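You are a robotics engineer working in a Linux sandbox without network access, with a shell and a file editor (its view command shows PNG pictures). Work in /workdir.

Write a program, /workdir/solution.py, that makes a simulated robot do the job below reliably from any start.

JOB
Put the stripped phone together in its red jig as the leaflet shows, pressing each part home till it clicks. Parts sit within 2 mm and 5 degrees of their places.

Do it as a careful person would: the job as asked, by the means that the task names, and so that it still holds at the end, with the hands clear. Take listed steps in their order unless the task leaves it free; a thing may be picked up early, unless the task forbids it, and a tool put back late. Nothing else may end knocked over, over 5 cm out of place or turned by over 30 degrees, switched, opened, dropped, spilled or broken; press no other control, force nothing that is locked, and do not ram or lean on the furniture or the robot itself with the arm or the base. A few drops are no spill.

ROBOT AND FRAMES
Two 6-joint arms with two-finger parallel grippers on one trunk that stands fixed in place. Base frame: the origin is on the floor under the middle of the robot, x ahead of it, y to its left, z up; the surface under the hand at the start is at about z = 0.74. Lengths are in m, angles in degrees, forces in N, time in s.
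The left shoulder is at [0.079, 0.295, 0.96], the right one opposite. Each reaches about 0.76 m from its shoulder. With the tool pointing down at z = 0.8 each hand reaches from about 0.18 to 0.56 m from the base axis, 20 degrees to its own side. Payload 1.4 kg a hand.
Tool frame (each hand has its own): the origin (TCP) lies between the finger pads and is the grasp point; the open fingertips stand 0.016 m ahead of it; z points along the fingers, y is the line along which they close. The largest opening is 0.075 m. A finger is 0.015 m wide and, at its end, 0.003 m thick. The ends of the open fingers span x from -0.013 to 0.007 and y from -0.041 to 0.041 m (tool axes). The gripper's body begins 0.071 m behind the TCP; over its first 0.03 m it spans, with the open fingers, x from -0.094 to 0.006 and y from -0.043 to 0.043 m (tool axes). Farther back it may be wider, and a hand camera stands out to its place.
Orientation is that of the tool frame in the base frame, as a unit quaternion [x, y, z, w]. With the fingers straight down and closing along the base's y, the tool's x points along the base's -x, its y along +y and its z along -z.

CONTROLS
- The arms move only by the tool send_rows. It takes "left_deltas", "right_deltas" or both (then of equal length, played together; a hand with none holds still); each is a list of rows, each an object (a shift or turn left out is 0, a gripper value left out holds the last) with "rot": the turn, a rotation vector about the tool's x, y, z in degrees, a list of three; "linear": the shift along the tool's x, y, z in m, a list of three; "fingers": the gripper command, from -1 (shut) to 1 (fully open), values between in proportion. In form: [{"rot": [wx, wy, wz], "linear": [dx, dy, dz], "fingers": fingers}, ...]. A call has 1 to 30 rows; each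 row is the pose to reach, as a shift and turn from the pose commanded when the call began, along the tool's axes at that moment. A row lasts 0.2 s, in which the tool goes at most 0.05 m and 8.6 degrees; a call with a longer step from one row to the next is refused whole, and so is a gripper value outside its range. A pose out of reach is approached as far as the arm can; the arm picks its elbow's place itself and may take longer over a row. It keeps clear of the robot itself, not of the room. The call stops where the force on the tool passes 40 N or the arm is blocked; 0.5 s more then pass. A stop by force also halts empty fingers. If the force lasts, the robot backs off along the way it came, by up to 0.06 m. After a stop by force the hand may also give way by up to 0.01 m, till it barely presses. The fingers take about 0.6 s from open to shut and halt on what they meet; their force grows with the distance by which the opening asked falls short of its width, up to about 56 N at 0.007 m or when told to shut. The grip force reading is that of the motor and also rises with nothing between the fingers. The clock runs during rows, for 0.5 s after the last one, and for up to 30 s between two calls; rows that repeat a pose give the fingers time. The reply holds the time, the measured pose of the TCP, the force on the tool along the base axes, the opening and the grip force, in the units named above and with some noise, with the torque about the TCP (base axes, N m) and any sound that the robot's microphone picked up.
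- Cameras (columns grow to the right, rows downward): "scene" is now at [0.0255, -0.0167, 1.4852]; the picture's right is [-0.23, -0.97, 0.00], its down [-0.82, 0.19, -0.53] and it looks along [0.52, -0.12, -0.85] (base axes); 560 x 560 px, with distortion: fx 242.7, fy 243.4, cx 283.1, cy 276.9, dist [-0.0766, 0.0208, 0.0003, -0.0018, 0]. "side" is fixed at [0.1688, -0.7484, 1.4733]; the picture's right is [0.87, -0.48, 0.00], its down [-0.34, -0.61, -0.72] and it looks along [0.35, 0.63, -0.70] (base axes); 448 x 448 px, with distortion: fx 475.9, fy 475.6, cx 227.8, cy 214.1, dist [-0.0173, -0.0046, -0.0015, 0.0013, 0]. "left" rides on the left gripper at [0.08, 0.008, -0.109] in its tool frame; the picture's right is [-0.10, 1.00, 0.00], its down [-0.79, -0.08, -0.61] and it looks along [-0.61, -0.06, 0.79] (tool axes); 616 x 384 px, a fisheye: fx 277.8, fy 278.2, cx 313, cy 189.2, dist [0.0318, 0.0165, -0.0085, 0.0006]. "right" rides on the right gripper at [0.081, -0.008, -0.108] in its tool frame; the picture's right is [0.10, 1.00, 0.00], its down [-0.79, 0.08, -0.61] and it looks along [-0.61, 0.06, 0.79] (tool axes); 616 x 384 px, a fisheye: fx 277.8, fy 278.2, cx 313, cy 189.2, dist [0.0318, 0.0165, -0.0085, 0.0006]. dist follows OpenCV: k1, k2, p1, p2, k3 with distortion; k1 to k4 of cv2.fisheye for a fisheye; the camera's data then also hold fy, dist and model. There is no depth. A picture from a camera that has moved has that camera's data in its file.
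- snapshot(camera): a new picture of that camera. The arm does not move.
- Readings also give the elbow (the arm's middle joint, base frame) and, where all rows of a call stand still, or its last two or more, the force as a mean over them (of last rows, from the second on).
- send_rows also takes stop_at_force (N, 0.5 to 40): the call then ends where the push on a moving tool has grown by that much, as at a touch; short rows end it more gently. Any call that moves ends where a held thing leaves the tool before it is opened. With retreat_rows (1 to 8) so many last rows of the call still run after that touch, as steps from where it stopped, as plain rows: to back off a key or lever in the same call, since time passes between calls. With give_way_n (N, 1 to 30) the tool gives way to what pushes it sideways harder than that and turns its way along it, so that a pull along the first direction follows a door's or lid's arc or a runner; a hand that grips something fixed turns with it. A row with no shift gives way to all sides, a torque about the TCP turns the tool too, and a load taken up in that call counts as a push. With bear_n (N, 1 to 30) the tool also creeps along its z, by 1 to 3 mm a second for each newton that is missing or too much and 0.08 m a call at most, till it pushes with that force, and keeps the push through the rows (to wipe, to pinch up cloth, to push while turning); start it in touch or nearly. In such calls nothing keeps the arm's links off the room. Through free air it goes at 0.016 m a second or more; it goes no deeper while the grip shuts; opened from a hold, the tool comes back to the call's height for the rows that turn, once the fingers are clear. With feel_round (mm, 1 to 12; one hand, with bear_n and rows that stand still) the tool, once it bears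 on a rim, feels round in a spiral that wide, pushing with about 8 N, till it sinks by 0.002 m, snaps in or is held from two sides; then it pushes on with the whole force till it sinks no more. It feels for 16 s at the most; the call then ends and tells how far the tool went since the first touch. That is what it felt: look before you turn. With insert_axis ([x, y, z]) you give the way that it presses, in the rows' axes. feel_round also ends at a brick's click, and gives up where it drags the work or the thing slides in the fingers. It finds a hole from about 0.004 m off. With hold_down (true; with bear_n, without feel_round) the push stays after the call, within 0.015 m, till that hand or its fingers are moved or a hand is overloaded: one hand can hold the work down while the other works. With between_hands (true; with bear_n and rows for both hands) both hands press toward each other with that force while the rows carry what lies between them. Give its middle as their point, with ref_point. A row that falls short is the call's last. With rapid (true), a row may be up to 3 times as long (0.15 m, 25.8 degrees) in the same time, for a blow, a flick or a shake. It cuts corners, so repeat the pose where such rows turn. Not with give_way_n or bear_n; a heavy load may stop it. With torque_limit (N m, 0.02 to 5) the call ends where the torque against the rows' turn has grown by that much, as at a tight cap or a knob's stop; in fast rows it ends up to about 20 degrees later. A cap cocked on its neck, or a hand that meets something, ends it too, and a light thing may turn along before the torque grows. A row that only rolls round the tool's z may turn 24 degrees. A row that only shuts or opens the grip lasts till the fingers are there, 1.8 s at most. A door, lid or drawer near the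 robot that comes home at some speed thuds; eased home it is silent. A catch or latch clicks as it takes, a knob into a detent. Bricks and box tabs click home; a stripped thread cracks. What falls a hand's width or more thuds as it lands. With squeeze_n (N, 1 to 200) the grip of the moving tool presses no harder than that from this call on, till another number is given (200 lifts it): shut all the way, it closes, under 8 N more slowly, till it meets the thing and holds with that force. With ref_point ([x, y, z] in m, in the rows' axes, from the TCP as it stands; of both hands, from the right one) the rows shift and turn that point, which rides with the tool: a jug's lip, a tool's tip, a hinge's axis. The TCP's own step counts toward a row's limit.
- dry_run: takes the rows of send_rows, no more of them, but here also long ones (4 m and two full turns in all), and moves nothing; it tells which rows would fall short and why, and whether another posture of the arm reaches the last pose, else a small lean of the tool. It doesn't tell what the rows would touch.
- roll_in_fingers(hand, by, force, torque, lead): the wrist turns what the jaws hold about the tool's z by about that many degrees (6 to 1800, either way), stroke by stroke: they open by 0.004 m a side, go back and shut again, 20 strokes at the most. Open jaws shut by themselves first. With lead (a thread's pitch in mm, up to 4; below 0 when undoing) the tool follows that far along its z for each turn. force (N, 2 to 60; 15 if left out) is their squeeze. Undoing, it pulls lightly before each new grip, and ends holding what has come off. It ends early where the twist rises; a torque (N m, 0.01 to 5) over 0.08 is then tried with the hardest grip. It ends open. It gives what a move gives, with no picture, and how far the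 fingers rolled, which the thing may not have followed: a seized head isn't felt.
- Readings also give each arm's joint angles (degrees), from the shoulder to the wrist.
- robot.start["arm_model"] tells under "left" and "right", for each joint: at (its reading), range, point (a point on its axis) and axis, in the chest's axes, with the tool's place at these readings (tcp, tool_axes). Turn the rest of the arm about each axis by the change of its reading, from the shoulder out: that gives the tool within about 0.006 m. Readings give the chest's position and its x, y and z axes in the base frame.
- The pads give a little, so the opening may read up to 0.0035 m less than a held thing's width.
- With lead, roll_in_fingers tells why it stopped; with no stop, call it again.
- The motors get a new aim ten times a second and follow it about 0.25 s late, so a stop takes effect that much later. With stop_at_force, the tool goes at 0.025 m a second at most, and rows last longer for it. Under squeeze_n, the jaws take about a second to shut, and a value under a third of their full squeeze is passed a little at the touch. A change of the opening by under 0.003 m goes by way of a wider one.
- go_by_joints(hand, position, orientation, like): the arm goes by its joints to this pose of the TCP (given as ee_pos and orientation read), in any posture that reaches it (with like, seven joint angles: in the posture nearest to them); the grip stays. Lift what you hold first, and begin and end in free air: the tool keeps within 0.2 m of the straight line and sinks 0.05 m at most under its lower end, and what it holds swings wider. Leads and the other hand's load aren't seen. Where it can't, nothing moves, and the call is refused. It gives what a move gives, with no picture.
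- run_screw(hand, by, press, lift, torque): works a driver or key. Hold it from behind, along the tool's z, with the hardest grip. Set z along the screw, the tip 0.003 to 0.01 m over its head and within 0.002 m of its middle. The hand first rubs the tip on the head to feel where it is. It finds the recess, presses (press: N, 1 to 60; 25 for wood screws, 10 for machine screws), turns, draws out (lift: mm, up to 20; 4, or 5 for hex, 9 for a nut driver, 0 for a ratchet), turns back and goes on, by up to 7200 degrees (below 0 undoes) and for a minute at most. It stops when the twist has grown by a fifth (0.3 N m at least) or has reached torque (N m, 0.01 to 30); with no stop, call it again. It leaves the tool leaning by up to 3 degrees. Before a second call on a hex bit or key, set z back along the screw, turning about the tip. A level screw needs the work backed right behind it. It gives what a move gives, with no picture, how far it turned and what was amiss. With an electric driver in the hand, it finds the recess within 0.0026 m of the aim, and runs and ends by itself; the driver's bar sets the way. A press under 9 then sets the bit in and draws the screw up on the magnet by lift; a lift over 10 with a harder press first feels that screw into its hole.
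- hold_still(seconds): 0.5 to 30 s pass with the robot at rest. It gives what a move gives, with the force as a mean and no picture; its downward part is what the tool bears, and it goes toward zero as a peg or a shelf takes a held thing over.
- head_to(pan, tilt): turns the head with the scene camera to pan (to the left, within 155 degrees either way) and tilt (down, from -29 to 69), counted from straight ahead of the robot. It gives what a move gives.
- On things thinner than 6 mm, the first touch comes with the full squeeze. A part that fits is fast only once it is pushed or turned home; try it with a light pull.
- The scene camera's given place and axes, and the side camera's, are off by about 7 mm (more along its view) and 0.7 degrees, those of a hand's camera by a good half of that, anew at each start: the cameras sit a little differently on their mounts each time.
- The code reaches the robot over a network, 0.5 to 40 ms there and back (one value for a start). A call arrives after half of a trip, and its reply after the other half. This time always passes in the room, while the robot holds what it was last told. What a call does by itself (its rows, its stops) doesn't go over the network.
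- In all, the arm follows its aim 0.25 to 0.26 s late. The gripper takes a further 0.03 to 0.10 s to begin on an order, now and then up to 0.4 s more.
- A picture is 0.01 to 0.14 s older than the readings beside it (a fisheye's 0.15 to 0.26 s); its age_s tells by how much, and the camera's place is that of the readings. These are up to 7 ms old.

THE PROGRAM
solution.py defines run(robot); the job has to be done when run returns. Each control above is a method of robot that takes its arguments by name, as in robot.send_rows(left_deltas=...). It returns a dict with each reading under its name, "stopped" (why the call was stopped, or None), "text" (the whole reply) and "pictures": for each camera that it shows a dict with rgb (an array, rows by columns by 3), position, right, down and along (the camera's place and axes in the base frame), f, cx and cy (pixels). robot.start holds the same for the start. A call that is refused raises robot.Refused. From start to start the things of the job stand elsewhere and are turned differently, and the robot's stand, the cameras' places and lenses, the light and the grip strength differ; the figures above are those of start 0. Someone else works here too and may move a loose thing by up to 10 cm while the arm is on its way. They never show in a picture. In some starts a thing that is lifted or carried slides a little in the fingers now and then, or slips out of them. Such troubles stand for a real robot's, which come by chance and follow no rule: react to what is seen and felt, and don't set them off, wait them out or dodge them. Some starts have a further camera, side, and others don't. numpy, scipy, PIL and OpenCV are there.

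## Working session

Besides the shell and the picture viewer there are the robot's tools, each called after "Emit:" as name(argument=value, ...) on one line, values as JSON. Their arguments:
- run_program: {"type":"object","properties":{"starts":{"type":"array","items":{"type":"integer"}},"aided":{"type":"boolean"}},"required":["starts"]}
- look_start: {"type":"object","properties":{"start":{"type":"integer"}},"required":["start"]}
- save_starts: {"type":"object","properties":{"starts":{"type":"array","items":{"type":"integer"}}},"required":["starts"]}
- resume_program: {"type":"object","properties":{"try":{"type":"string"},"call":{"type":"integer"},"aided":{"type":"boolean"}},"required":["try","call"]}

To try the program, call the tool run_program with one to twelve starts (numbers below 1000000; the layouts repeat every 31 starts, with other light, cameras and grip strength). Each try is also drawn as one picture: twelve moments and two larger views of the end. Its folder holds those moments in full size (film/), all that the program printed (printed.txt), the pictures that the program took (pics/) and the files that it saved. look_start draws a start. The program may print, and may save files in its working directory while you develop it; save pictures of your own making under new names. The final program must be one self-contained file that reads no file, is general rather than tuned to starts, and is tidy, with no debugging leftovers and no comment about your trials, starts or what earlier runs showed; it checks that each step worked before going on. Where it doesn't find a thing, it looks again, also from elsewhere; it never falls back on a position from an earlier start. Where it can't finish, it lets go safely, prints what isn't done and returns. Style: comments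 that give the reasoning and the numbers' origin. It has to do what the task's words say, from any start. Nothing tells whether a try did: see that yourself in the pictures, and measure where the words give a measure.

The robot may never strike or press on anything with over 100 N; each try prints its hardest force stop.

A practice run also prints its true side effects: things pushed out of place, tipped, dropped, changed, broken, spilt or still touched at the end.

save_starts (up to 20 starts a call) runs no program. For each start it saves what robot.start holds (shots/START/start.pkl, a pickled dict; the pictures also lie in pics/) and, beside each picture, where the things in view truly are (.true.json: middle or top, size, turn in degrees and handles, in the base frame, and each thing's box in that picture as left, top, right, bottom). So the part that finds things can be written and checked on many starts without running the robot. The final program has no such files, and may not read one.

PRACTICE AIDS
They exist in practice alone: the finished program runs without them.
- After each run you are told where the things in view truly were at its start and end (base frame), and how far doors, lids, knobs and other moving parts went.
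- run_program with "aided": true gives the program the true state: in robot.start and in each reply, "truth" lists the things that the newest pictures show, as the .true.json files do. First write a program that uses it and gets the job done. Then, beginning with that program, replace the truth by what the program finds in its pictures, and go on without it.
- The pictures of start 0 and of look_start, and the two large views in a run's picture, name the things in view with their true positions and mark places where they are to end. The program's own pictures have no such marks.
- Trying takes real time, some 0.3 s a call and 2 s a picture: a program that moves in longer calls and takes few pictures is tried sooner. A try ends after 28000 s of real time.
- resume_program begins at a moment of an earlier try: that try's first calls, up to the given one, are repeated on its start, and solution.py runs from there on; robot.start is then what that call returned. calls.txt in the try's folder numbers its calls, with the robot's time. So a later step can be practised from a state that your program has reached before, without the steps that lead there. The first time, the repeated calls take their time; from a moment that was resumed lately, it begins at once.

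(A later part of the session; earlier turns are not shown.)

View /workdir/start0/pics/000_scene.png

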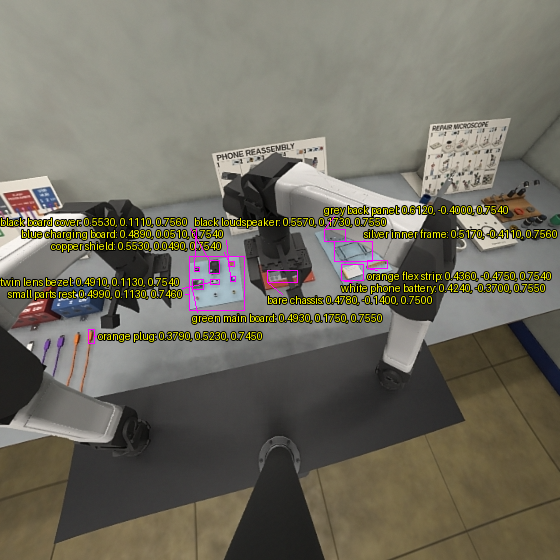

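```bash
cd /workdir; head -c 14000 runs/017_start7/printed.txt
```

```text
   overview jig [ 533. -135.] -88.76712328767123 0.7669635923018114
   overview small rest [529.64 143.15] -92.14285714285712 0.6425362569869076
   overview large rest [ 475.17 -402.49] -83.57142857142856 0.6637609890495467
   turns small rest [0.68 0.47 0.45 0.44]
   look 7 left ['small rest'] innov [ 2.06 -0.06 -0.32]
   look 9 left ['small rest', 'jig'] innov [3.02 4.54 0.19]
   turns large rest [0.71 0.43 0.48 0.44]
   look 14 right ['large rest'] innov [-2.15  0.69  0.47]
   turns jig [0.86 0.26 0.79 0.3 ]
   look 18 right ['jig'] innov [-0.53 -0.92  0.49]
   look 20 right ['jig', 'small rest'] innov [-0.21 -3.61 -3.35]
===== macro camera 20 62.5
   stage macro camera [455.95  74.89 753.  ] -94.8917140504377 Grip(90, 20, 0)
   relay left Grip(90, 0, 0)
   look 23 left ['small rest'] innov [ 0.73 -0.67 -0.79]
   locate macro camera 0.39 [ 0.   -0.5   5.63]
      fit [ 0.2  -0.09 -1.6 ] 13.0 TRUTH abs [460.  77.] yaw -94.0 tilt 0 z [13. 18.]
   pick miss [-0.11  0.13 -0.42 -0.27  0.06 -0.1 ] [-0.4  0.3  0.4]
   closed 8.0 35.6 [ 0.06 -0.29 -0.48 -0.04  0.05 -0.1 ]
   spot [370. -50.] -180.0 79.67703222250447 Grip(180, 0, 0)
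   stage macro camera [369.77 -51.51 740.  ] 179.9006749495325 Grip(180, 0, 0)
   look 31 right [] innov [0. 0. 0.]
   locate macro camera 0.39 [ 7.  -0.5  0. ]
      fit [ 6.66 -0.26  0.37] 0.0 TRUTH abs [375. -49.] yaw -179.0 tilt 0 z [0. 5.]
   pick miss [-0.83 -0.54  0.25  0.17 -0.08  0.28] [0.2 0.3 4.2]
   closed 7.9 30.2 [-1.78  1.56  0.13 -0.05 -0.21  0.51]
   look 36 right ['jig'] innov [ 2.75 -2.5  -1.29]
   held search 0.26557983268873925 [ 8.   0.5  0.   0.  -0.   6. ]
   in hand [ 0.53 -0.3   0.05 -0.    0.16  0.24] [0.22 0.16 0.3  0.98 0.98 1.66] 7.8
      miss [ 2.46  3.1   3.55  0.57 -0.27 -0.19] [1.7 0.4 0.6] TRUTH [1.5 3.7 0. ] tilt 1 z [14. 18.]
      miss [-0.6  -0.04  3.23  0.26  0.04 -0.19] [0.9 0.1 0.9] 
      miss [-0.34  0.64  4.16 -0.01 -0.03  0.46] [1.6 0.3 1.3] 
      miss [ 0.4  -1.15  1.64 -0.16 -0.2  -0.18] [0.5 0.  1.6] 
      miss [ 0.13 -0.02  1.61 -0.08 -0.12 -0.02] [1.6 1.1 1.8] 
   look 41 right ['jig'] innov [-0.13 -0.18 -0.16]
   held search 0.25338402090079243 [ 4.5 -8.   0.  -0.  -0.  -6. ]
   in hand [ 0.02  0.25  0.04 -0.11  0.04 -0.19] [0.21 0.16 0.3  0.97 0.98 1.55] 7.8
      miss [ 0.18  0.2   1.49 -0.27 -0.17 -0.12] [1.6 1.1 1.8] TRUTH [-0.5  0.7  0. ] tilt 1 z [12. 16.]
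   opened [ 2.3  -2.92  2.06 -1.02 -0.41 -0.11]
   look 44 right ['jig'] innov [-0.8  -1.24  0.08]
   locate macro camera 0.27 [ 1.  -0.5  6.5]
Trying again: the macro camera isn't there
   look 46 right ['jig'] innov [ 1.67  1.18 -0.37]
   hunt [ 505.32 -105.38] -46.68222860457854 0.39859546559168096
   look 48 right ['jig', 'small rest'] innov [ 1.48  0.01 -1.12]
   hunt [ 505.49 -105.43] -91.68222860457855 0.48356336444680503
   look 50 right ['jig'] innov [-0.38 -0.05 -0.1 ]
   hunt [ 506.48 -103.07] -46.68222860457854 0.4336911654778647
   look 53 left ['small rest'] innov [-0.03 -0.09 -0.39]
   hunt [549.49 121.76] -91.68222860457854 0.29768438067615943
   look 56 right ['jig', 'large rest'] innov [-2.73  0.1   0.99]
   hunt [ 535.68 -185.58] -91.68222860457857 0.496908005158894
   look 59 left ['small rest', 'jig'] innov [ 0.79  0.72 -0.43]
   hunt [497.84  69.48] -46.682228604578576 0.27026960002672756
   look 62 right ['jig', 'large rest'] innov [1.54 1.71 0.31]
   hunt [ 496.03 -183.59] -91.68222860457857 0.3540845705549573
   stage macro camera [ 535.68 -185.58  752.  ] -91.68222860457857 Grip(180, 0, 0)
   look 64 right ['jig'] innov [-1.3  -0.01 -0.9 ]
   locate macro camera 0.31 [  3.5   7.  -14. ]
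      fit [  3.82   7.02 -14.95] 12.0 TRUTH [-0.5  0.7  0. ] tilt 0 z [12. 16.]
   stage macro camera [ 542.58 -189.61  752.  ] -106.6297028605193 Grip(180, 4, 0)
   look 66 right ['jig'] innov [-0.57 -0.76  0.17]
   locate macro camera 0.29 [ 1.  -7.5 14. ]
Trying again: the macro camera isn't there
   look 68 right ['jig', 'large rest'] innov [0.05 0.44 0.39]
   hunt [ 504.46 -102.24] -61.629702860519295 0.41251486269214915
   look 70 right ['jig'] innov [ 1.24  0.3  -0.31]
   hunt [ 496.82 -183.83] -84.12970286051932 0.34396105369497754
   look 72 right ['jig', 'large rest'] innov [-1.3  -0.19  0.49]
   hunt [ 496.81 -183.7 ] -84.12970286051932 0.3310770960800568
   look 74 right ['jig', 'small rest'] innov [ 1.9  -2.47 -1.17]
   hunt [ 504.63 -107.01] -84.12970286051932 0.49771648759941467
   look 76 right ['large rest', 'jig'] innov [-1.83  1.49  1.68]
   hunt [ 497.41 -184.06] -84.12970286051932 0.3371695943535652
   look 78 right ['jig', 'small rest'] innov [ 2.47 -2.46 -1.42]
   hunt [ 504.37 -109.4 ] -84.12970286051932 0.5183291808576048
   look 80 right ['large rest', 'jig'] innov [-1.55  2.17  1.7 ]
   hunt [ 512.21 -211.74] -84.1297028605193 0.2907575864923232
   stage macro camera [ 504.37 -109.4   752.  ] -84.12970286051932 Grip(180, 0, 0)
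   look 83 right ['jig'] innov [ 1.17 -0.83 -1.04]
   locate macro camera 0.46 [  1.  -4. -14.]
      fit [  1.14  -4.08 -10.34] 12.0 TRUTH [-0.5  0.7  0. ] tilt 0 z [12. 16.]
   pick miss [ 0.    1.13  2.    0.03  0.18 -0.05] [ 0.6 -1.3  2.8]
   closed 13.5 16.2 [-0.07  0.21  2.2   0.45  0.41 -0.23]
Trying again: the fingers missed the macro camera
   stage macro camera [ 500.44 -110.95  752.  ] -94.4703865179782 Grip(180, 0, 0)
   look 88 right ['jig'] innov [ 0.85 -0.12  0.03]
   locate macro camera 0.38 [ 0. -1. -0.]
      fit [ 0.42 -1.25  2.01] 12.0 TRUTH [-0.5 -0.3  0. ] tilt 0 z [12. 16.]
   pick miss [0.03 0.09 2.1  0.07 0.19 0.08] [-3.2 -1.5  1.9]
   closed 13.2 16.3 [-0.55 -1.71  2.25  0.48  0.27  0.08]
Trying again: the fingers missed the macro camera
   stage macro camera [ 499.16 -111.28  752.  ] -92.4567101187151 Grip(180, 0, 0)
   look 93 right ['jig'] innov [-0.61 -0.32 -0.09]
   locate macro camera 0.4 [-0.5  0.   0. ]
      fit [-0.24 -0.04  0.1 ] 12.0 TRUTH [-0.5 -0.3  0. ] tilt 0 z [12. 16.]
   pick miss [0.06 0.72 1.84 0.   0.07 0.16] [ 0.6 -0.1  2.9]
   closed 13.700000000000001 16.7 [-0.22 -0.98  2.25  0.58  0.31  0.15]
Trying again: the fingers missed the macro camera
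   stage macro camera [ 499.12 -111.03  752.  ] -92.35533437310522 Grip(180, 0, 0)
   look 98 right ['jig'] innov [ 0.36  0.06 -0.31]
   locate macro camera 0.45 [-0.5 -0.5 -0. ]
      fit [-0.03 -0.33 -0.12] 12.0 TRUTH [-0.5 -1.3  0. ] tilt 0 z [12. 16.]
   pick miss [-0.63  0.9   1.03 -0.03 -0.01  0.11] [2.7 1.9 2.8]
   closed 7.9 38.3 [-0.99 -0.41  1.22  0.39  0.23  0.1 ]
   look 102 right ['jig'] innov [-0.07  0.01  0.15]
   held search 0.3420368739401485 [ 7.5  0.   0.   0.  -0.   6. ]
   in hand [-0.57 -0.56  0.05  0.02  0.4  -1.04] [0.23 0.15 0.3  0.99 0.97 1.89] 7.9
      miss [-0.95 -0.05  4.81  0.04  0.31 -1.13] [1.3 0.1 0.7] TRUTH [-1.5  0.7  0. ] tilt 0 z [15. 20.]
      miss [ 0.1   0.13  1.72  0.16  0.01 -0.06] [1.2 0.  1.3] 
   look 104 right ['jig'] innov [-0.   -0.11 -0.07]
   held search 0.3212119357082873 [ 6.5  1.5 -0.   0.  -0.   6. ]
   in hand [ 0.32 -0.08  0.06  0.05  0.02 -0.31] [0.22 0.18 0.3  0.99 0.98 1.84] 7.9
      miss [ 0.53  0.06  1.7   0.2   0.01 -0.36] [1.2 0.  1.3] TRUTH [-0.5  0.7  1. ] tilt 0 z [12. 16.]
   opened [ 1.42 -0.21  2.57 -0.06 -0.07 -0.35]
   look 107 right ['jig'] innov [ 0.16 -0.13 -0.2 ]
   locate macro camera 0.3 [-0.5  0.  -0. ]
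      fit [-0.63  0.21 -2.36] 12.0 TRUTH [-0.5 -0.3  1. ] tilt 0 z [12. 16.]
   lies [-0.16  0.31 -2.71]
   [109 send_rows] ['heard: snap']
   touch [-0.45  0.43  1.94  0.15  0.02  0.01] [4.5 1.7 4.5]
   look 112 right ['jig'] innov [0.29 0.46 0.79]
   HOME TRUTH [-0.5 -0.3  1. ] tilt 0 z [10. 15.]
===== main camera 112 285.3
   stage main camera [459.45 130.53 753.  ] -95.5419047628855 Grip(180, 32, 0)
   relay left Grip(90, 0, 0)
   look 115 left ['small rest'] innov [-0.21  0.11  0.  ]
   locate main camera 0.56 [0.  1.  4.5]
      fit [ 0.13  0.12 -2.34] 13.0 TRUTH abs [464. 139.] yaw -94.0 tilt 0 z [13. 18.]
   pick miss [0.59 0.12 0.25 0.08 0.1  0.03] [0.1 0.6 1.6]
   closed 11.4 21.0 [0.79 0.1  0.45 0.08 0.1  0.03]
   spot [370. -50.] -180.0 79.67106977931003 Grip(180, 0, 0)
   stage main camera [370.14 -50.1  740.  ] 179.78239169373964 Grip(180, 0, 0)
   look 123 right [] innov [0. 0. 0.]
   locate main camera 0.48 [ 4.  -2.   4.5]
      fit [ 3.89 -1.84  0.96] 0.0 TRUTH abs [380. -42.] yaw -180.0 tilt 0 z [0. 5.]
   pick miss [-0.58  0.12 -0.33 -0.12 -0.2  -0.08] [-0.8  0.2  4.3]
   closed 11.1 20.2 [-0.79  0.41 -0.34  0.   -0.21  0.03]
   look 128 right ['jig'] innov [ 0.86 -1.24 -0.85]
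   held search 0.3299091475325956 [ 1.  -0.5  0.  -0.   0.  -6. ]
   in hand [ 0.29 -0.34  0.05 -0.28  0.64 -1.32] [0.21 0.11 0.3  0.95 0.91 1.46] 11.1
      miss [ 1.96 -0.05  2.71 -0.21  0.58 -1.35] [-0.8 -0.6  1.1] TRUTH [ 2.2 -0.2  0. ] tilt 2 z [13. 18.]
      miss [-0.3  -1.1   2.13 -0.16  0.18  0.12] [-4.1 -2.8 -0.2] 
      miss [-1.4   0.77  3.81  0.17  0.34 -0.04] [ 0.2 -1.   0.1] 
      miss [ 0.15 -0.56  1.8  -0.07 -0.07 -0.03] [-0.5 -0.8  0.2] 
   look 132 right ['jig'] innov [-0.01 -0.03  0.01]
   held search 0.31967431056835055 [ 0.5  0.5  0.   0.  -0.   3. ]
   in hand [ 0.31  0.26  0.01  0.25  0.15 -2.02] [0.2  0.11 0.29 0.92 0.9  1.16] 11.1
      miss [ 0.5  -0.32  1.82  0.2   0.04 -2.11] [-0.5 -0.8  0.2] TRUTH [ 0.2 -0.2  1. ] tilt 2 z [12. 17.]
      miss [ 0.33 -0.04  2.98 -0.05 -0.11 -0.16] [0.3 0.7 0.8] 
   look 134 right ['jig'] innov [0.49 0.34 0.36]
   held search 0.37960540369306517 [ 0.5  1.  -0.   0.  -0.   6. ]
   in hand [-0.04  0.33  0.05 -0.1   0.22  6.26] [0.2  0.11 0.29 0.94 0.89 1.29] 11.1
      miss [-0.07  0.78  3.39 -0.05  0.17  6.16] [0.3 0.7 0.8] TRUTH [ 0.2 -0.2  3. ] tilt 1 z [13. 18.]
      miss [-0.21  0.65  3.21  0.2   0.12  0.08] [ 0.1 -0.9  1.5] 
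      miss [-0.05  1.01  2.99  0.12  0.21  0.08] [0.1 0.3 0.6] 
      miss [ 1.33 -1.52  2.35 -0.55 -0.27  0.08] [-2.5 -1.1  0.4] 
      miss [ 0.03 -0.78  2.26  0.04 -0.21 -0.07] [-3.4 -2.   1.5] 
      miss [-1.2  -0.18  2.41  0.13 -0.13 -0.07] [2.6 1.3 3.2] 
      miss [-0.92 -0.23  2.37  0.21 -0.04  0.16] [1.6 1.  1. ] 
      miss [-0.75  0.36  3.67  0.2  -0.05  0.09] [-0.4 -0.1  1.1] 
   look 142 right ['jig'] innov [-0.39 -0.76 -0.46]
   held search 0.3836428748176954 [ 0.5 -1.   0.  -0.   0.  -6. ]
   in hand [-0.   -0.45  0.01  0.44 -0.01 -7.09] [0.2  0.11 0.29 0.93 0.88 1.21] 11.0
      miss [ 0.02 -0.45  3.22  0.53 -0.16 -7.08] [-0.4 -0.1  1.1] TRUTH [ 0.2 -0.2 -3. ] tilt 1 z [13. 19.]
      miss [0.07 1.01 1.98 0.17 0.12 0.04] [2.9 2.8 3. ] 
      miss [ 0.27 -0.48  2.2  -0.31 -0.07  0.04] [-0.3 -0.6  0.8] 
   look 145 right ['jig'] innov [ 0.01  0.18 -0.3 ]
   held search 0.4255471925417169 [ 0.  1.  0.  0. -0.  6.]
   in hand [-0.04  0.55  0.13 -0.16  0.46  6.72] [0.2  0.11 0.29 0.94 0.87 1.22] 11.0
      miss [ 0.05  0.07  2.02 -0.5   0.44  6.88] [-0.3 -0.6  0.8] TRUTH [-0.8 -0.2  4. ] tilt 1 z [12. 17.]
      miss [ 0.13  1.25  2.18 -0.25  0.28  0.07] [ 1.3 -0.3  0.9] 
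      miss [ 0.01  0.86  2.17  0.18  0.19 -0.17] [3.8 2.7 3.3] 
      miss [ 0.27 -0.91  2.12 -0.32 -0.29 -0.07] [-3.2 -1.4  0.5] 
      miss [-0.95  0.82  2.39 -0.07 -0.05 -0.08] [3.7 2.4 2.9] 
      miss [ 0.97  0.54  4.05  0.25 -0.06 -0.07] [-0.8 -1.   0.7] 
      miss [-0.11 -0.08  2.64  0.17  0.02  0.09] [ 1.8  0.5 -0.5] 
   opened [0.06 0.51 2.43 0.17 0.03 0.09]
   look 154 right ['jig'] innov [-0.3  -0.51 -0.16]
   locate main camera 0.5 [ 0. -0. -0.]
      fit [ 0.31 -0.05 -3.  ] 12.0 TRUTH [ 0.2 -0.2 -3. ] tilt 0 z [12. 17.]
   lies [ 0.2  -0.13 -2.91]
   [156 send_rows] ['heard: snap']
   touch [ 0.48  1.87  1.57 -0.11  0.    0.09] [-2.5 -1.8  2.3]
   look 159 right ['jig'] innov [ 0.47  0.19 -0.27]
   HOME TRUTH [-0.8 -0.2 -3. ] tilt 0 z [10. 15.]
===== main board 159 396.6
   stage main board [520.19 186.56 753.  ] -95.64254050527617 None
   relay left Grip(0, 0, 0)
   look 163 left ['small rest'] innov [-0.66 -0.44 -0.55]
   locate main board 0.62 [-0. -0. -0.]
      fit [ 0.14 -0.36 -0.34] 13.0 TRUTH abs [523. 197.] yaw -94.0 tilt 0 z [13. 16.]
   pick miss [-0.43 -0.75  0.35  0.31 -0.19  0.05] [-0.2  0.5  0.7]
   closed 33.4 16.5 [-1.5  -0.18  0.54  0.15 -0.18  0.04]
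   spot [370. -50.] -90.0 79.67919985829413 Grip(90, 8, 0)
   stage main board [371.01 -51.86 740.  ] -90.09071395364785 Grip(90, 8, 0)
   look 170 right [] innov [0. 0. 0.]
   locate main board 0.57 [-0.62 -3.69  2.05]
      fit [-0.39 -3.21 -0.54] 0.0 TRUTH abs [381. -46.] yaw -88.0 tilt 0 z [0. 3.]
   pick miss [-0.15  0.56  0.16  0.06 -0.1   0.06] [-0.3 -1.1  5.2]
   closed 35.4 17.2 [-0.55  1.27  0.09 -0.17 -0.11  0.08]
   look 174 right ['jig'] innov [-0.25 -4.56  0.57]
   held search 0.5110755013381474 [ 0.   -0.62  0.   -0.   -0.    2.  ]
   in hand [ 0.14 -1.03  0.21  2.03 -1.13  0.65] [0.05 0.2  0.26 0.31 0.5  0.28] 35.4
      miss [ 4.84 -1.39  4.97  1.58 -1.51  0.58] [ 0.4 -1.2  0.5] TRUTH [ 5.2 -0.9  1. ] tilt 0 z [15. 19.]
      miss [-1.2  -0.72  3.39 -0.08  0.21  0.09] [4.4 0.4 4. ] 
      miss [-0.21 -0.68  2.71 -0.32 -0.01 -0.01] [5.1 1.6 3.2] 
   [177 send_rows] ['heard: pop']
      miss [ 0.03  0.55  2.7   0.14 -0.13 -0.03] [2.7 0.8 3.9] 
   look 178 right ['jig'] innov [-3.34 -1.51 -1.11]
   held search 0.4907890033126058 [ 0.62  0.62  0.   -0.    0.   -2.  ]
   in hand [ 0.04 -0.56  0.27 -0.34 -0.36 -0.52] [0.06 0.22 0.27 0.37 0.52 0.33] 35.0
      miss [ 2.22 -3.66  1.91 -0.83 -0.99 -0.59] [2.7 0.8 3.9] TRUTH [ 2.2 -2.9  0. ] tilt 5 z [11. 18.]
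      miss [-0.42 -0.94  1.53 -0.11 -0.15 -0.24] [3.5 0.4 2.4] 
      miss [-0.93 -1.    1.68 -0.11  0.08 -0.01] [2.3 1.6 3.3] 
      miss [-0.21 -1.08  1.76 -0.24 -0.04  0.1 ] [ 0.4 -0.1  0.1] 
      miss [ 1.09  1.76  1.59  0.09 -0.03 -0.14] [4.9 1.3 2.9] 
      miss [ 0.62  1.87  1.69  0.08 -0.04 -0.02] [4.6 1.6 3.5] 
      miss [ 1.    1.37  1.78  0.23 -0.02 -0.02] [6.4 1.5 2.9] 
      miss [ 0.51 -0.93  1.71 -0.23  0.22 -0.12] [0.4 1.3 2.4] 
      miss [-0.39 -0.92  1.29  0.02 -0.02 -0.01] [-0.4 -1.7  2. ] 
      miss [-0.41 -1.17  1.46 -0.24 -0.04  0.1 ] [-6.7 -2.  -
```

```bash
cd /workdir; grep -v "^\s*$" runs/016_start7/printed.txt | cut -c1-200 | head -150
```

```text
   survey jig [ 533. -135.] -88.76712328767123 0.7668304777517421
   survey small rest [529.64 143.15] -92.14285714285714 0.6418792273700772
   survey large rest [ 475.17 -402.49] -83.57142857142857 0.6625501145838589
   look right ['large rest'] innov [-10.68   9.17   1.16]
   look right ['large rest'] innov [-2.93  0.76  0.6 ]
   look right ['jig', 'large rest'] innov [ 1.89 -1.72  1.02]
   look right ['jig', 'large rest'] innov [-1.67  4.78 -0.76]
   look left ['small rest'] innov [ 0.42  3.39 -0.06]
   look left ['small rest'] innov [ 1.47  0.15 -0.4 ]
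===== macro camera 16
   Grip(90, 0, 0) Grip(180, 0, 0)
   look left ['small rest'] innov [ 2.63  5.75 -0.25]
   locate macro camera 0.37 [-4.95 -1.12 -1.34] [0.07 0.08 0.93]
   pick miss [-0.41  0.2   0.12 -0.02  0.22 -0.11] [-0.3 -0.3  1.1]
   closed 8.1 35.4 [-2.05 -0.83 -2.45  0.19 -0.02 -0.11]
   look right ['jig'] innov [ 0.14 -0.91  0.71]
   locate macro camera 0.18 [-12.46 -13.37 -19.82] [0.37 0.38 3.51]
   pick miss [-0.32  1.28 -2.4  -0.11 -0.04  0.13] [-0.1 -0.8  5.7]
   closed 0.0 17.5 [-0.92  1.95 -2.54 -0.26 -0.25  0.13]
   look right ['jig'] innov [ 0.74 -2.64 -2.08]
   in hand [ 2.21 -2.93 -0.01 -0.03  0.01 -0.61] [0.37 0.21 0.2  0.99 0.99 1.76] 0.0
   seat miss [ 0.23  0.64  3.21  0.1  -0.02 -0.2 ] [-0.5 -0.4  0.4]
   seat miss [ 0.18  0.05  3.24  0.01 -0.1   0.13] [-0.8  0.1  0.4]
   look right ['jig'] innov [-0.37 -0.22 -0.02]
   in hand [ 0.81  0.6   0.    0.15 -0.05 -1.33] [0.2  0.14 0.2  0.98 1.   1.47] 0.0
   seen miss [ 0.4  -0.21  3.23 -0.08 -0.11  0.16]
      TRUTH [ -74.5 -174.3] yaw 178.0 tilt 0 [0. 5.]
   opened [ 1.32  0.34  3.42 -0.17 -0.02  0.16]
   look right ['jig'] innov [ 0.39 -0.01 -0.26]
   locate macro camera 0.32 [  0.51   0.1  -15.1 ] [0.15 0.13 1.49]
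      TRUTH [ -74.5 -174.3] yaw 178.0 tilt 0 [0. 5.]
   touch [ 0.22  1.86  3.53 -0.28 -0.    0.04] [ 0.6 -0.6  2.5]
   press 6 [-0.25  2.36  4.99 -0.35  0.08  0.04] [-0.7  0.1  6.8]
   press 10 [ 0.05  2.46  6.34 -0.35  0.25  0.2 ] [-2.1 -0.7 11.7]
   press 14 [-1.    3.14  7.4  -0.18  0.42  0.19] [-1. -1. 15.]
   press 18 [-1.19  3.62  9.03 -0.34  0.58  0.27] [-1.6 -1.5 18.8]
   look right ['jig'] innov [-0.18 -0.35 -0.27]
   locate macro camera 0.34 [ 1.09  0.26 -9.13] [0.15 0.12 1.47]
      TRUTH [ -74.5 -174.3] yaw 178.0 tilt 0 [0. 5.]
SNAP False
===== main camera 47
   Grip(90, 0, 0) Grip(180, 0, 0)
   look left ['small rest'] innov [-0.65 -0.41  0.08]
   locate main camera 0.56 [-0.21 -0.21  0.85] [0.05 0.08 0.82]
   pick miss [ 0.17 -0.47 -0.28 -0.2   0.02  0.09] [ 0.3  0.2 -0.3]
   closed 11.4 20.2 [ 0.64 -1.18 -0.07 -0.08  0.01  0.2 ]
   look right ['jig'] innov [ 0.13 -0.32  0.27]
   locate main camera 0.15 [  2.59  -0.19 -17.78] [0.36 0.29 2.63]
   pick miss [-1.1   1.05 -1.71 -0.04 -0.08  0.07] [-0.6 -1.9  5.2]
   closed 0.0 7.6 [-1.53  2.26 -1.71 -0.3  -0.27  0.08]
   look right ['jig'] innov [-0.21 -1.62 -1.21]
   in hand [ 2.86 -0.39  0.02  0.16  0.07  1.05] [0.24 0.14 0.2  0.97 0.98 1.34] 0.0
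   seat miss [-0.18  0.62  1.88  0.18 -0.15 -0.1 ] [0.7 0.7 1.8]
   seat miss [-1.16 -0.26  2.08 -0.06  0.26  0.05] [0.3 0.4 0.2]
   seat miss [-0.06  0.98  1.9   0.09  0.1   0.06] [1.4 1.5 1.3]
   seat miss [ 0.01  0.19  2.1   0.01 -0.14  0.06] [2.  1.4 1.7]
   look right ['jig'] innov [-0.43 -0.24 -0.41]
   in hand [ 0.88  0.36  0.04  0.34 -0.11 -1.34] [0.26 0.11 0.2  0.96 0.99 1.2 ] 0.0
   seen miss [ 0.37 -0.33  1.7  -0.12 -0.2   0.1 ]
      TRUTH [ -49.8 -175.2] yaw 180.0 tilt 30 [ 0. 10.]
   opened [ 2.1  -3.93  2.05 -0.93 -0.34  0.02]
   look right ['jig'] innov [ 0.61  0.35 -0.21]
   locate main camera 0.37 [  2.34  -0.53 -13.  ] [0.17 0.14 1.33]
      TRUTH [ -49.8 -175.2] yaw 180.0 tilt 30 [ 0. 10.]
   touch [ 0.03  1.08  3.62 -0.17 -0.02  0.16] [-1.  -1.1  2.5]
   press 6 [-0.16  1.39  5.2  -0.17 -0.02  0.  ] [-2.  -1.9  7.6]
   press 10 [-0.73  1.87  6.56 -0.17  0.15 -0.  ] [-3.2 -2.2 12. ]
   press 14 [-1.51  1.77  7.77 -0.    0.15 -0.  ] [ 2.4  2.1 15.6]
   press 18 [-1.6   2.27  8.83 -0.08  0.23 -0.01] [ 0.2  0.3 18.2]
   look right ['jig'] innov [-0.35 -0.12 -0.37]
   locate main camera 0.38 [ 0.47 -0.63 12.82] [0.16 0.15 1.47]
      TRUTH [ -49.8 -175.2] yaw 180.0 tilt 30 [ 0. 10.]
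SNAP False
===== main board 80
   Grip(0, 0, 0) Grip(90, 8, 0)
   look left ['small rest'] innov [-0.58 -1.42 -0.34]
   locate main board 0.63 [-0.07  0.44 -0.4 ] [0.07 0.03 0.14]
   pick miss [-0.76 -0.51  1.65  0.12 -0.25 -0.09] [-1.1 -0.1 -0.4]
   pick miss [ 0.26 -0.48 -0.19 -0.36 -0.23 -0.1 ] [-0.4  0.1  0.7]
   closed 33.4 16.4 [ 0.06 -2.65  1.12  0.04 -0.17 -0.09]
   look right ['jig'] innov [-0.   -2.63 -0.58]
   locate main board 0.25 [ 3.34 -4.95 -4.34] [0.1  0.13 0.41]
   pick miss [-0.03  0.48 -1.34 -0.08  0.03 -0.08] [-0.7 -1.1  4.4]
   closed 27.5 0.3 [-0.53  1.55 -1.4  -0.3   0.04  0.06]
   look right ['jig'] innov [-0.05  0.13 -0.21]
   in hand [-0.13 -2.64  0.12  0.58 -0.84  1.4 ] [0.07 0.2  0.19 0.55 0.73 0.38] 0.0
   seat miss [ 0.54 -0.46  0.66 -0.09  0.08  0.  ] [1.2 0.5 2.6]
   seat miss [ 0.49 -0.26  1.67 -0.21 -0.25  0.11] [-4.1 -2.1  0.3]
   seat miss [-0.46 -0.37  0.91 -0.2  -0.02  0.  ] [3.1 1.1 1.2]
   look right ['jig', 'small rest'] innov [  7.78 -16.13  -0.4 ]
   in hand [-0.79  0.43 -0.05 -0.61 -0.22  0.41] [0.07 0.17 0.19 0.37 0.57 0.31] 0.0
   seen miss [ 1.16 -2.19  0.51 -0.31  0.01  0.05]
      TRUTH [ -66.8 -201.9] yaw -100.0 tilt 2 [4. 9.]
   opened [-2.   -2.44  3.18 -0.29  0.57  0.29]
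   look right ['jig', 'small rest'] innov [0.34 1.61 0.05]
   locate main board 0.35 [ 0.49 -1.26  0.5 ] [0.07 0.11 0.24]
      TRUTH [ -66.8 -201.9] yaw -100.0 tilt 2 [4. 9.]
   touch [ 0.45  0.6   2.38  0.19 -0.11  0.16] [3.8 1.8 3.6]
   press 6 [ 1.19  0.29  3.93  0.44 -0.    0.37] [-1.2  0.4  5.4]
   press 10 [1.83 0.07 5.48 0.68 0.11 0.45] [-3.  -0.8  9.2]
   press 14 [2.16 0.64 6.88 0.9  0.23 0.31] [-1.8 -1.1 14.3]
   press 18 [2.   0.63 7.88 1.13 0.12 0.28] [ 1.7  0.7 18.5]
   look right ['jig', 'small rest'] innov [-0.11  0.37 -0.04]
   locate main board 0.36 [ 0.44 -1.36  0.51] [0.07 0.11 0.24]
      TRUTH [ -66.8 -201.9] yaw -100.0 tilt 2 [4. 9.]
SNAP False
===== copper shield 111
   Grip(90, 24, 0) Grip(180, 8, 0)
   look left ['small rest'] innov [ 0.57  3.6  -0.35]
   locate copper shield 0.8 [-0.   -1.12 -0.04] [0.06 0.13 0.37]
   pick miss [-0.14  1.16 -0.17 -0.03  0.1   0.16] [-0.7 -0.3 -0.2]
   closed 17.4 16.4 [ 0.29  0.85 -0.03 -0.03 -0.04  0.16]
   look right ['small rest'] innov [ 2.75 -4.25 -0.42]
   locate copper shield 0.08 [-4.35 10.76  8.48] [0.13 0.26 0.82]
   pick miss [-1.09  1.06 -0.61  0.06 -0.35 -0.07] [0.9 0.6 4.2]
   closed 9.9 0.0 [-1.42  0.09 -0.97  0.42 -0.43 -0.11]
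   look right ['jig', 'small rest'] innov [-0.13 -0.26 -0.49]
   in hand [ 4.76  1.46 -0.03  0.28  0.33 -1.94] [0.35 0.25 0.2  0.95 0.94 1.28] 0.1
   seat miss [ 0.89 -0.55  0.29 -0.02 -0.03 -0.24] [ 0.8 -0.3  0.9]
   seat miss [ 0.2  -1.87  1.25 -0.49 -0.03  0.12] [-3.6 -1.7  0.3]
   seat miss [ 0.98 -0.61  2.1  -0.01 -0.35 -0.06] [-2.1 -1.5  0.2]
   seat miss [ 0.18 -0.48  1.9  -0.17 -0.02  0.1 ] [-4.  -2.2  0. ]
   look right ['jig', 'small rest'] innov [ 0.11 -0.14  0.12]
   in hand [-3.38  3.82  0.05  0.05  0.35 -3.95] [0.3  0.16 0.2  0.92 0.92 1.02] 0.1
   seen miss [ 0.37 -0.43  2.04 -0.1  -0.08  0.17]
      TRUTH [ -92.1 -123.7] yaw 170.0 tilt 0 [0. 2.]
   opened [ 1.25 -0.04  0.54 -0.27 -0.07  0.1 ]
   look right ['jig'] innov [-0.35 -0.06 -0.43]
   locate copper shield 0.1 [-5.12 -4.8  -0.11] [0.23 0.36 1.42]
      TRUTH [ -92.1 -123.7] yaw 170.0 tilt 0 [0. 2.]
   touch [ 0.67  2.25  4.47 -0.3   0.39 -0.01] [-3.3 -1.   2.4]
   press 6 [ 0.4   2.14  5.99 -0.14  0.71 -0.11] [2.9 2.6 8.3]
   press 10 [ 0.66  2.81  7.55 -0.06  1.3  -0.06] [-1.  -0.2  9.9]
   press 14 [ 0.06  3.17  8.8   0.1   1.64 -0.17] [ 2.4  0.7 16.8]
   press 18 [ 1.09  3.4  10.33  0.43  2.47 -0.14] [ 1.5  1.6 17.8]
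   look right ['jig'] innov [ 0.18  0.19 -0.07]
   locate copper shield 0.1 [-4.94  3.31 -4.97] [0.22 0.21 1.06]
      TRUTH [ -92.1 -123.7] yaw 170.0 tilt 0 [0. 2.]
SNAP False
===== loudspeaker 144
   Grip(90, 16, 0) Grip(90, 4, 0)
   look left ['small rest'] innov [ 0.61  0.26 -0.24]
   locate loudspeaker 0.64 [ 1.78  2.78 -1.04] [0.03 0.1  0.29]
   pick miss [ 0.6  -0.73  0.64  0.24  0.12 -0.11] [ 0.7 -0.6  0.7]
   closed 17.2 16.9 [ 2.29 -1.1   1.89  0.28  0.34  0.12]
   look right ['small rest'] innov [ 2.29 -3.27 -0.08]
   locate loudspeaker 0.63 [ 4.43  5.27 -3.58] [0.03 0.07 0.26]
   pick miss [-0.26  1.49 -0.78  0.01 -0.21 -0.28] [1.3 2.  5.1]
   closed 17.1 16.9 [-0.41  0.28 -0.59  0.48 -0.34 -0.09]
   look right ['jig', 'large rest'] innov [0.3  3.8  0.14]
```

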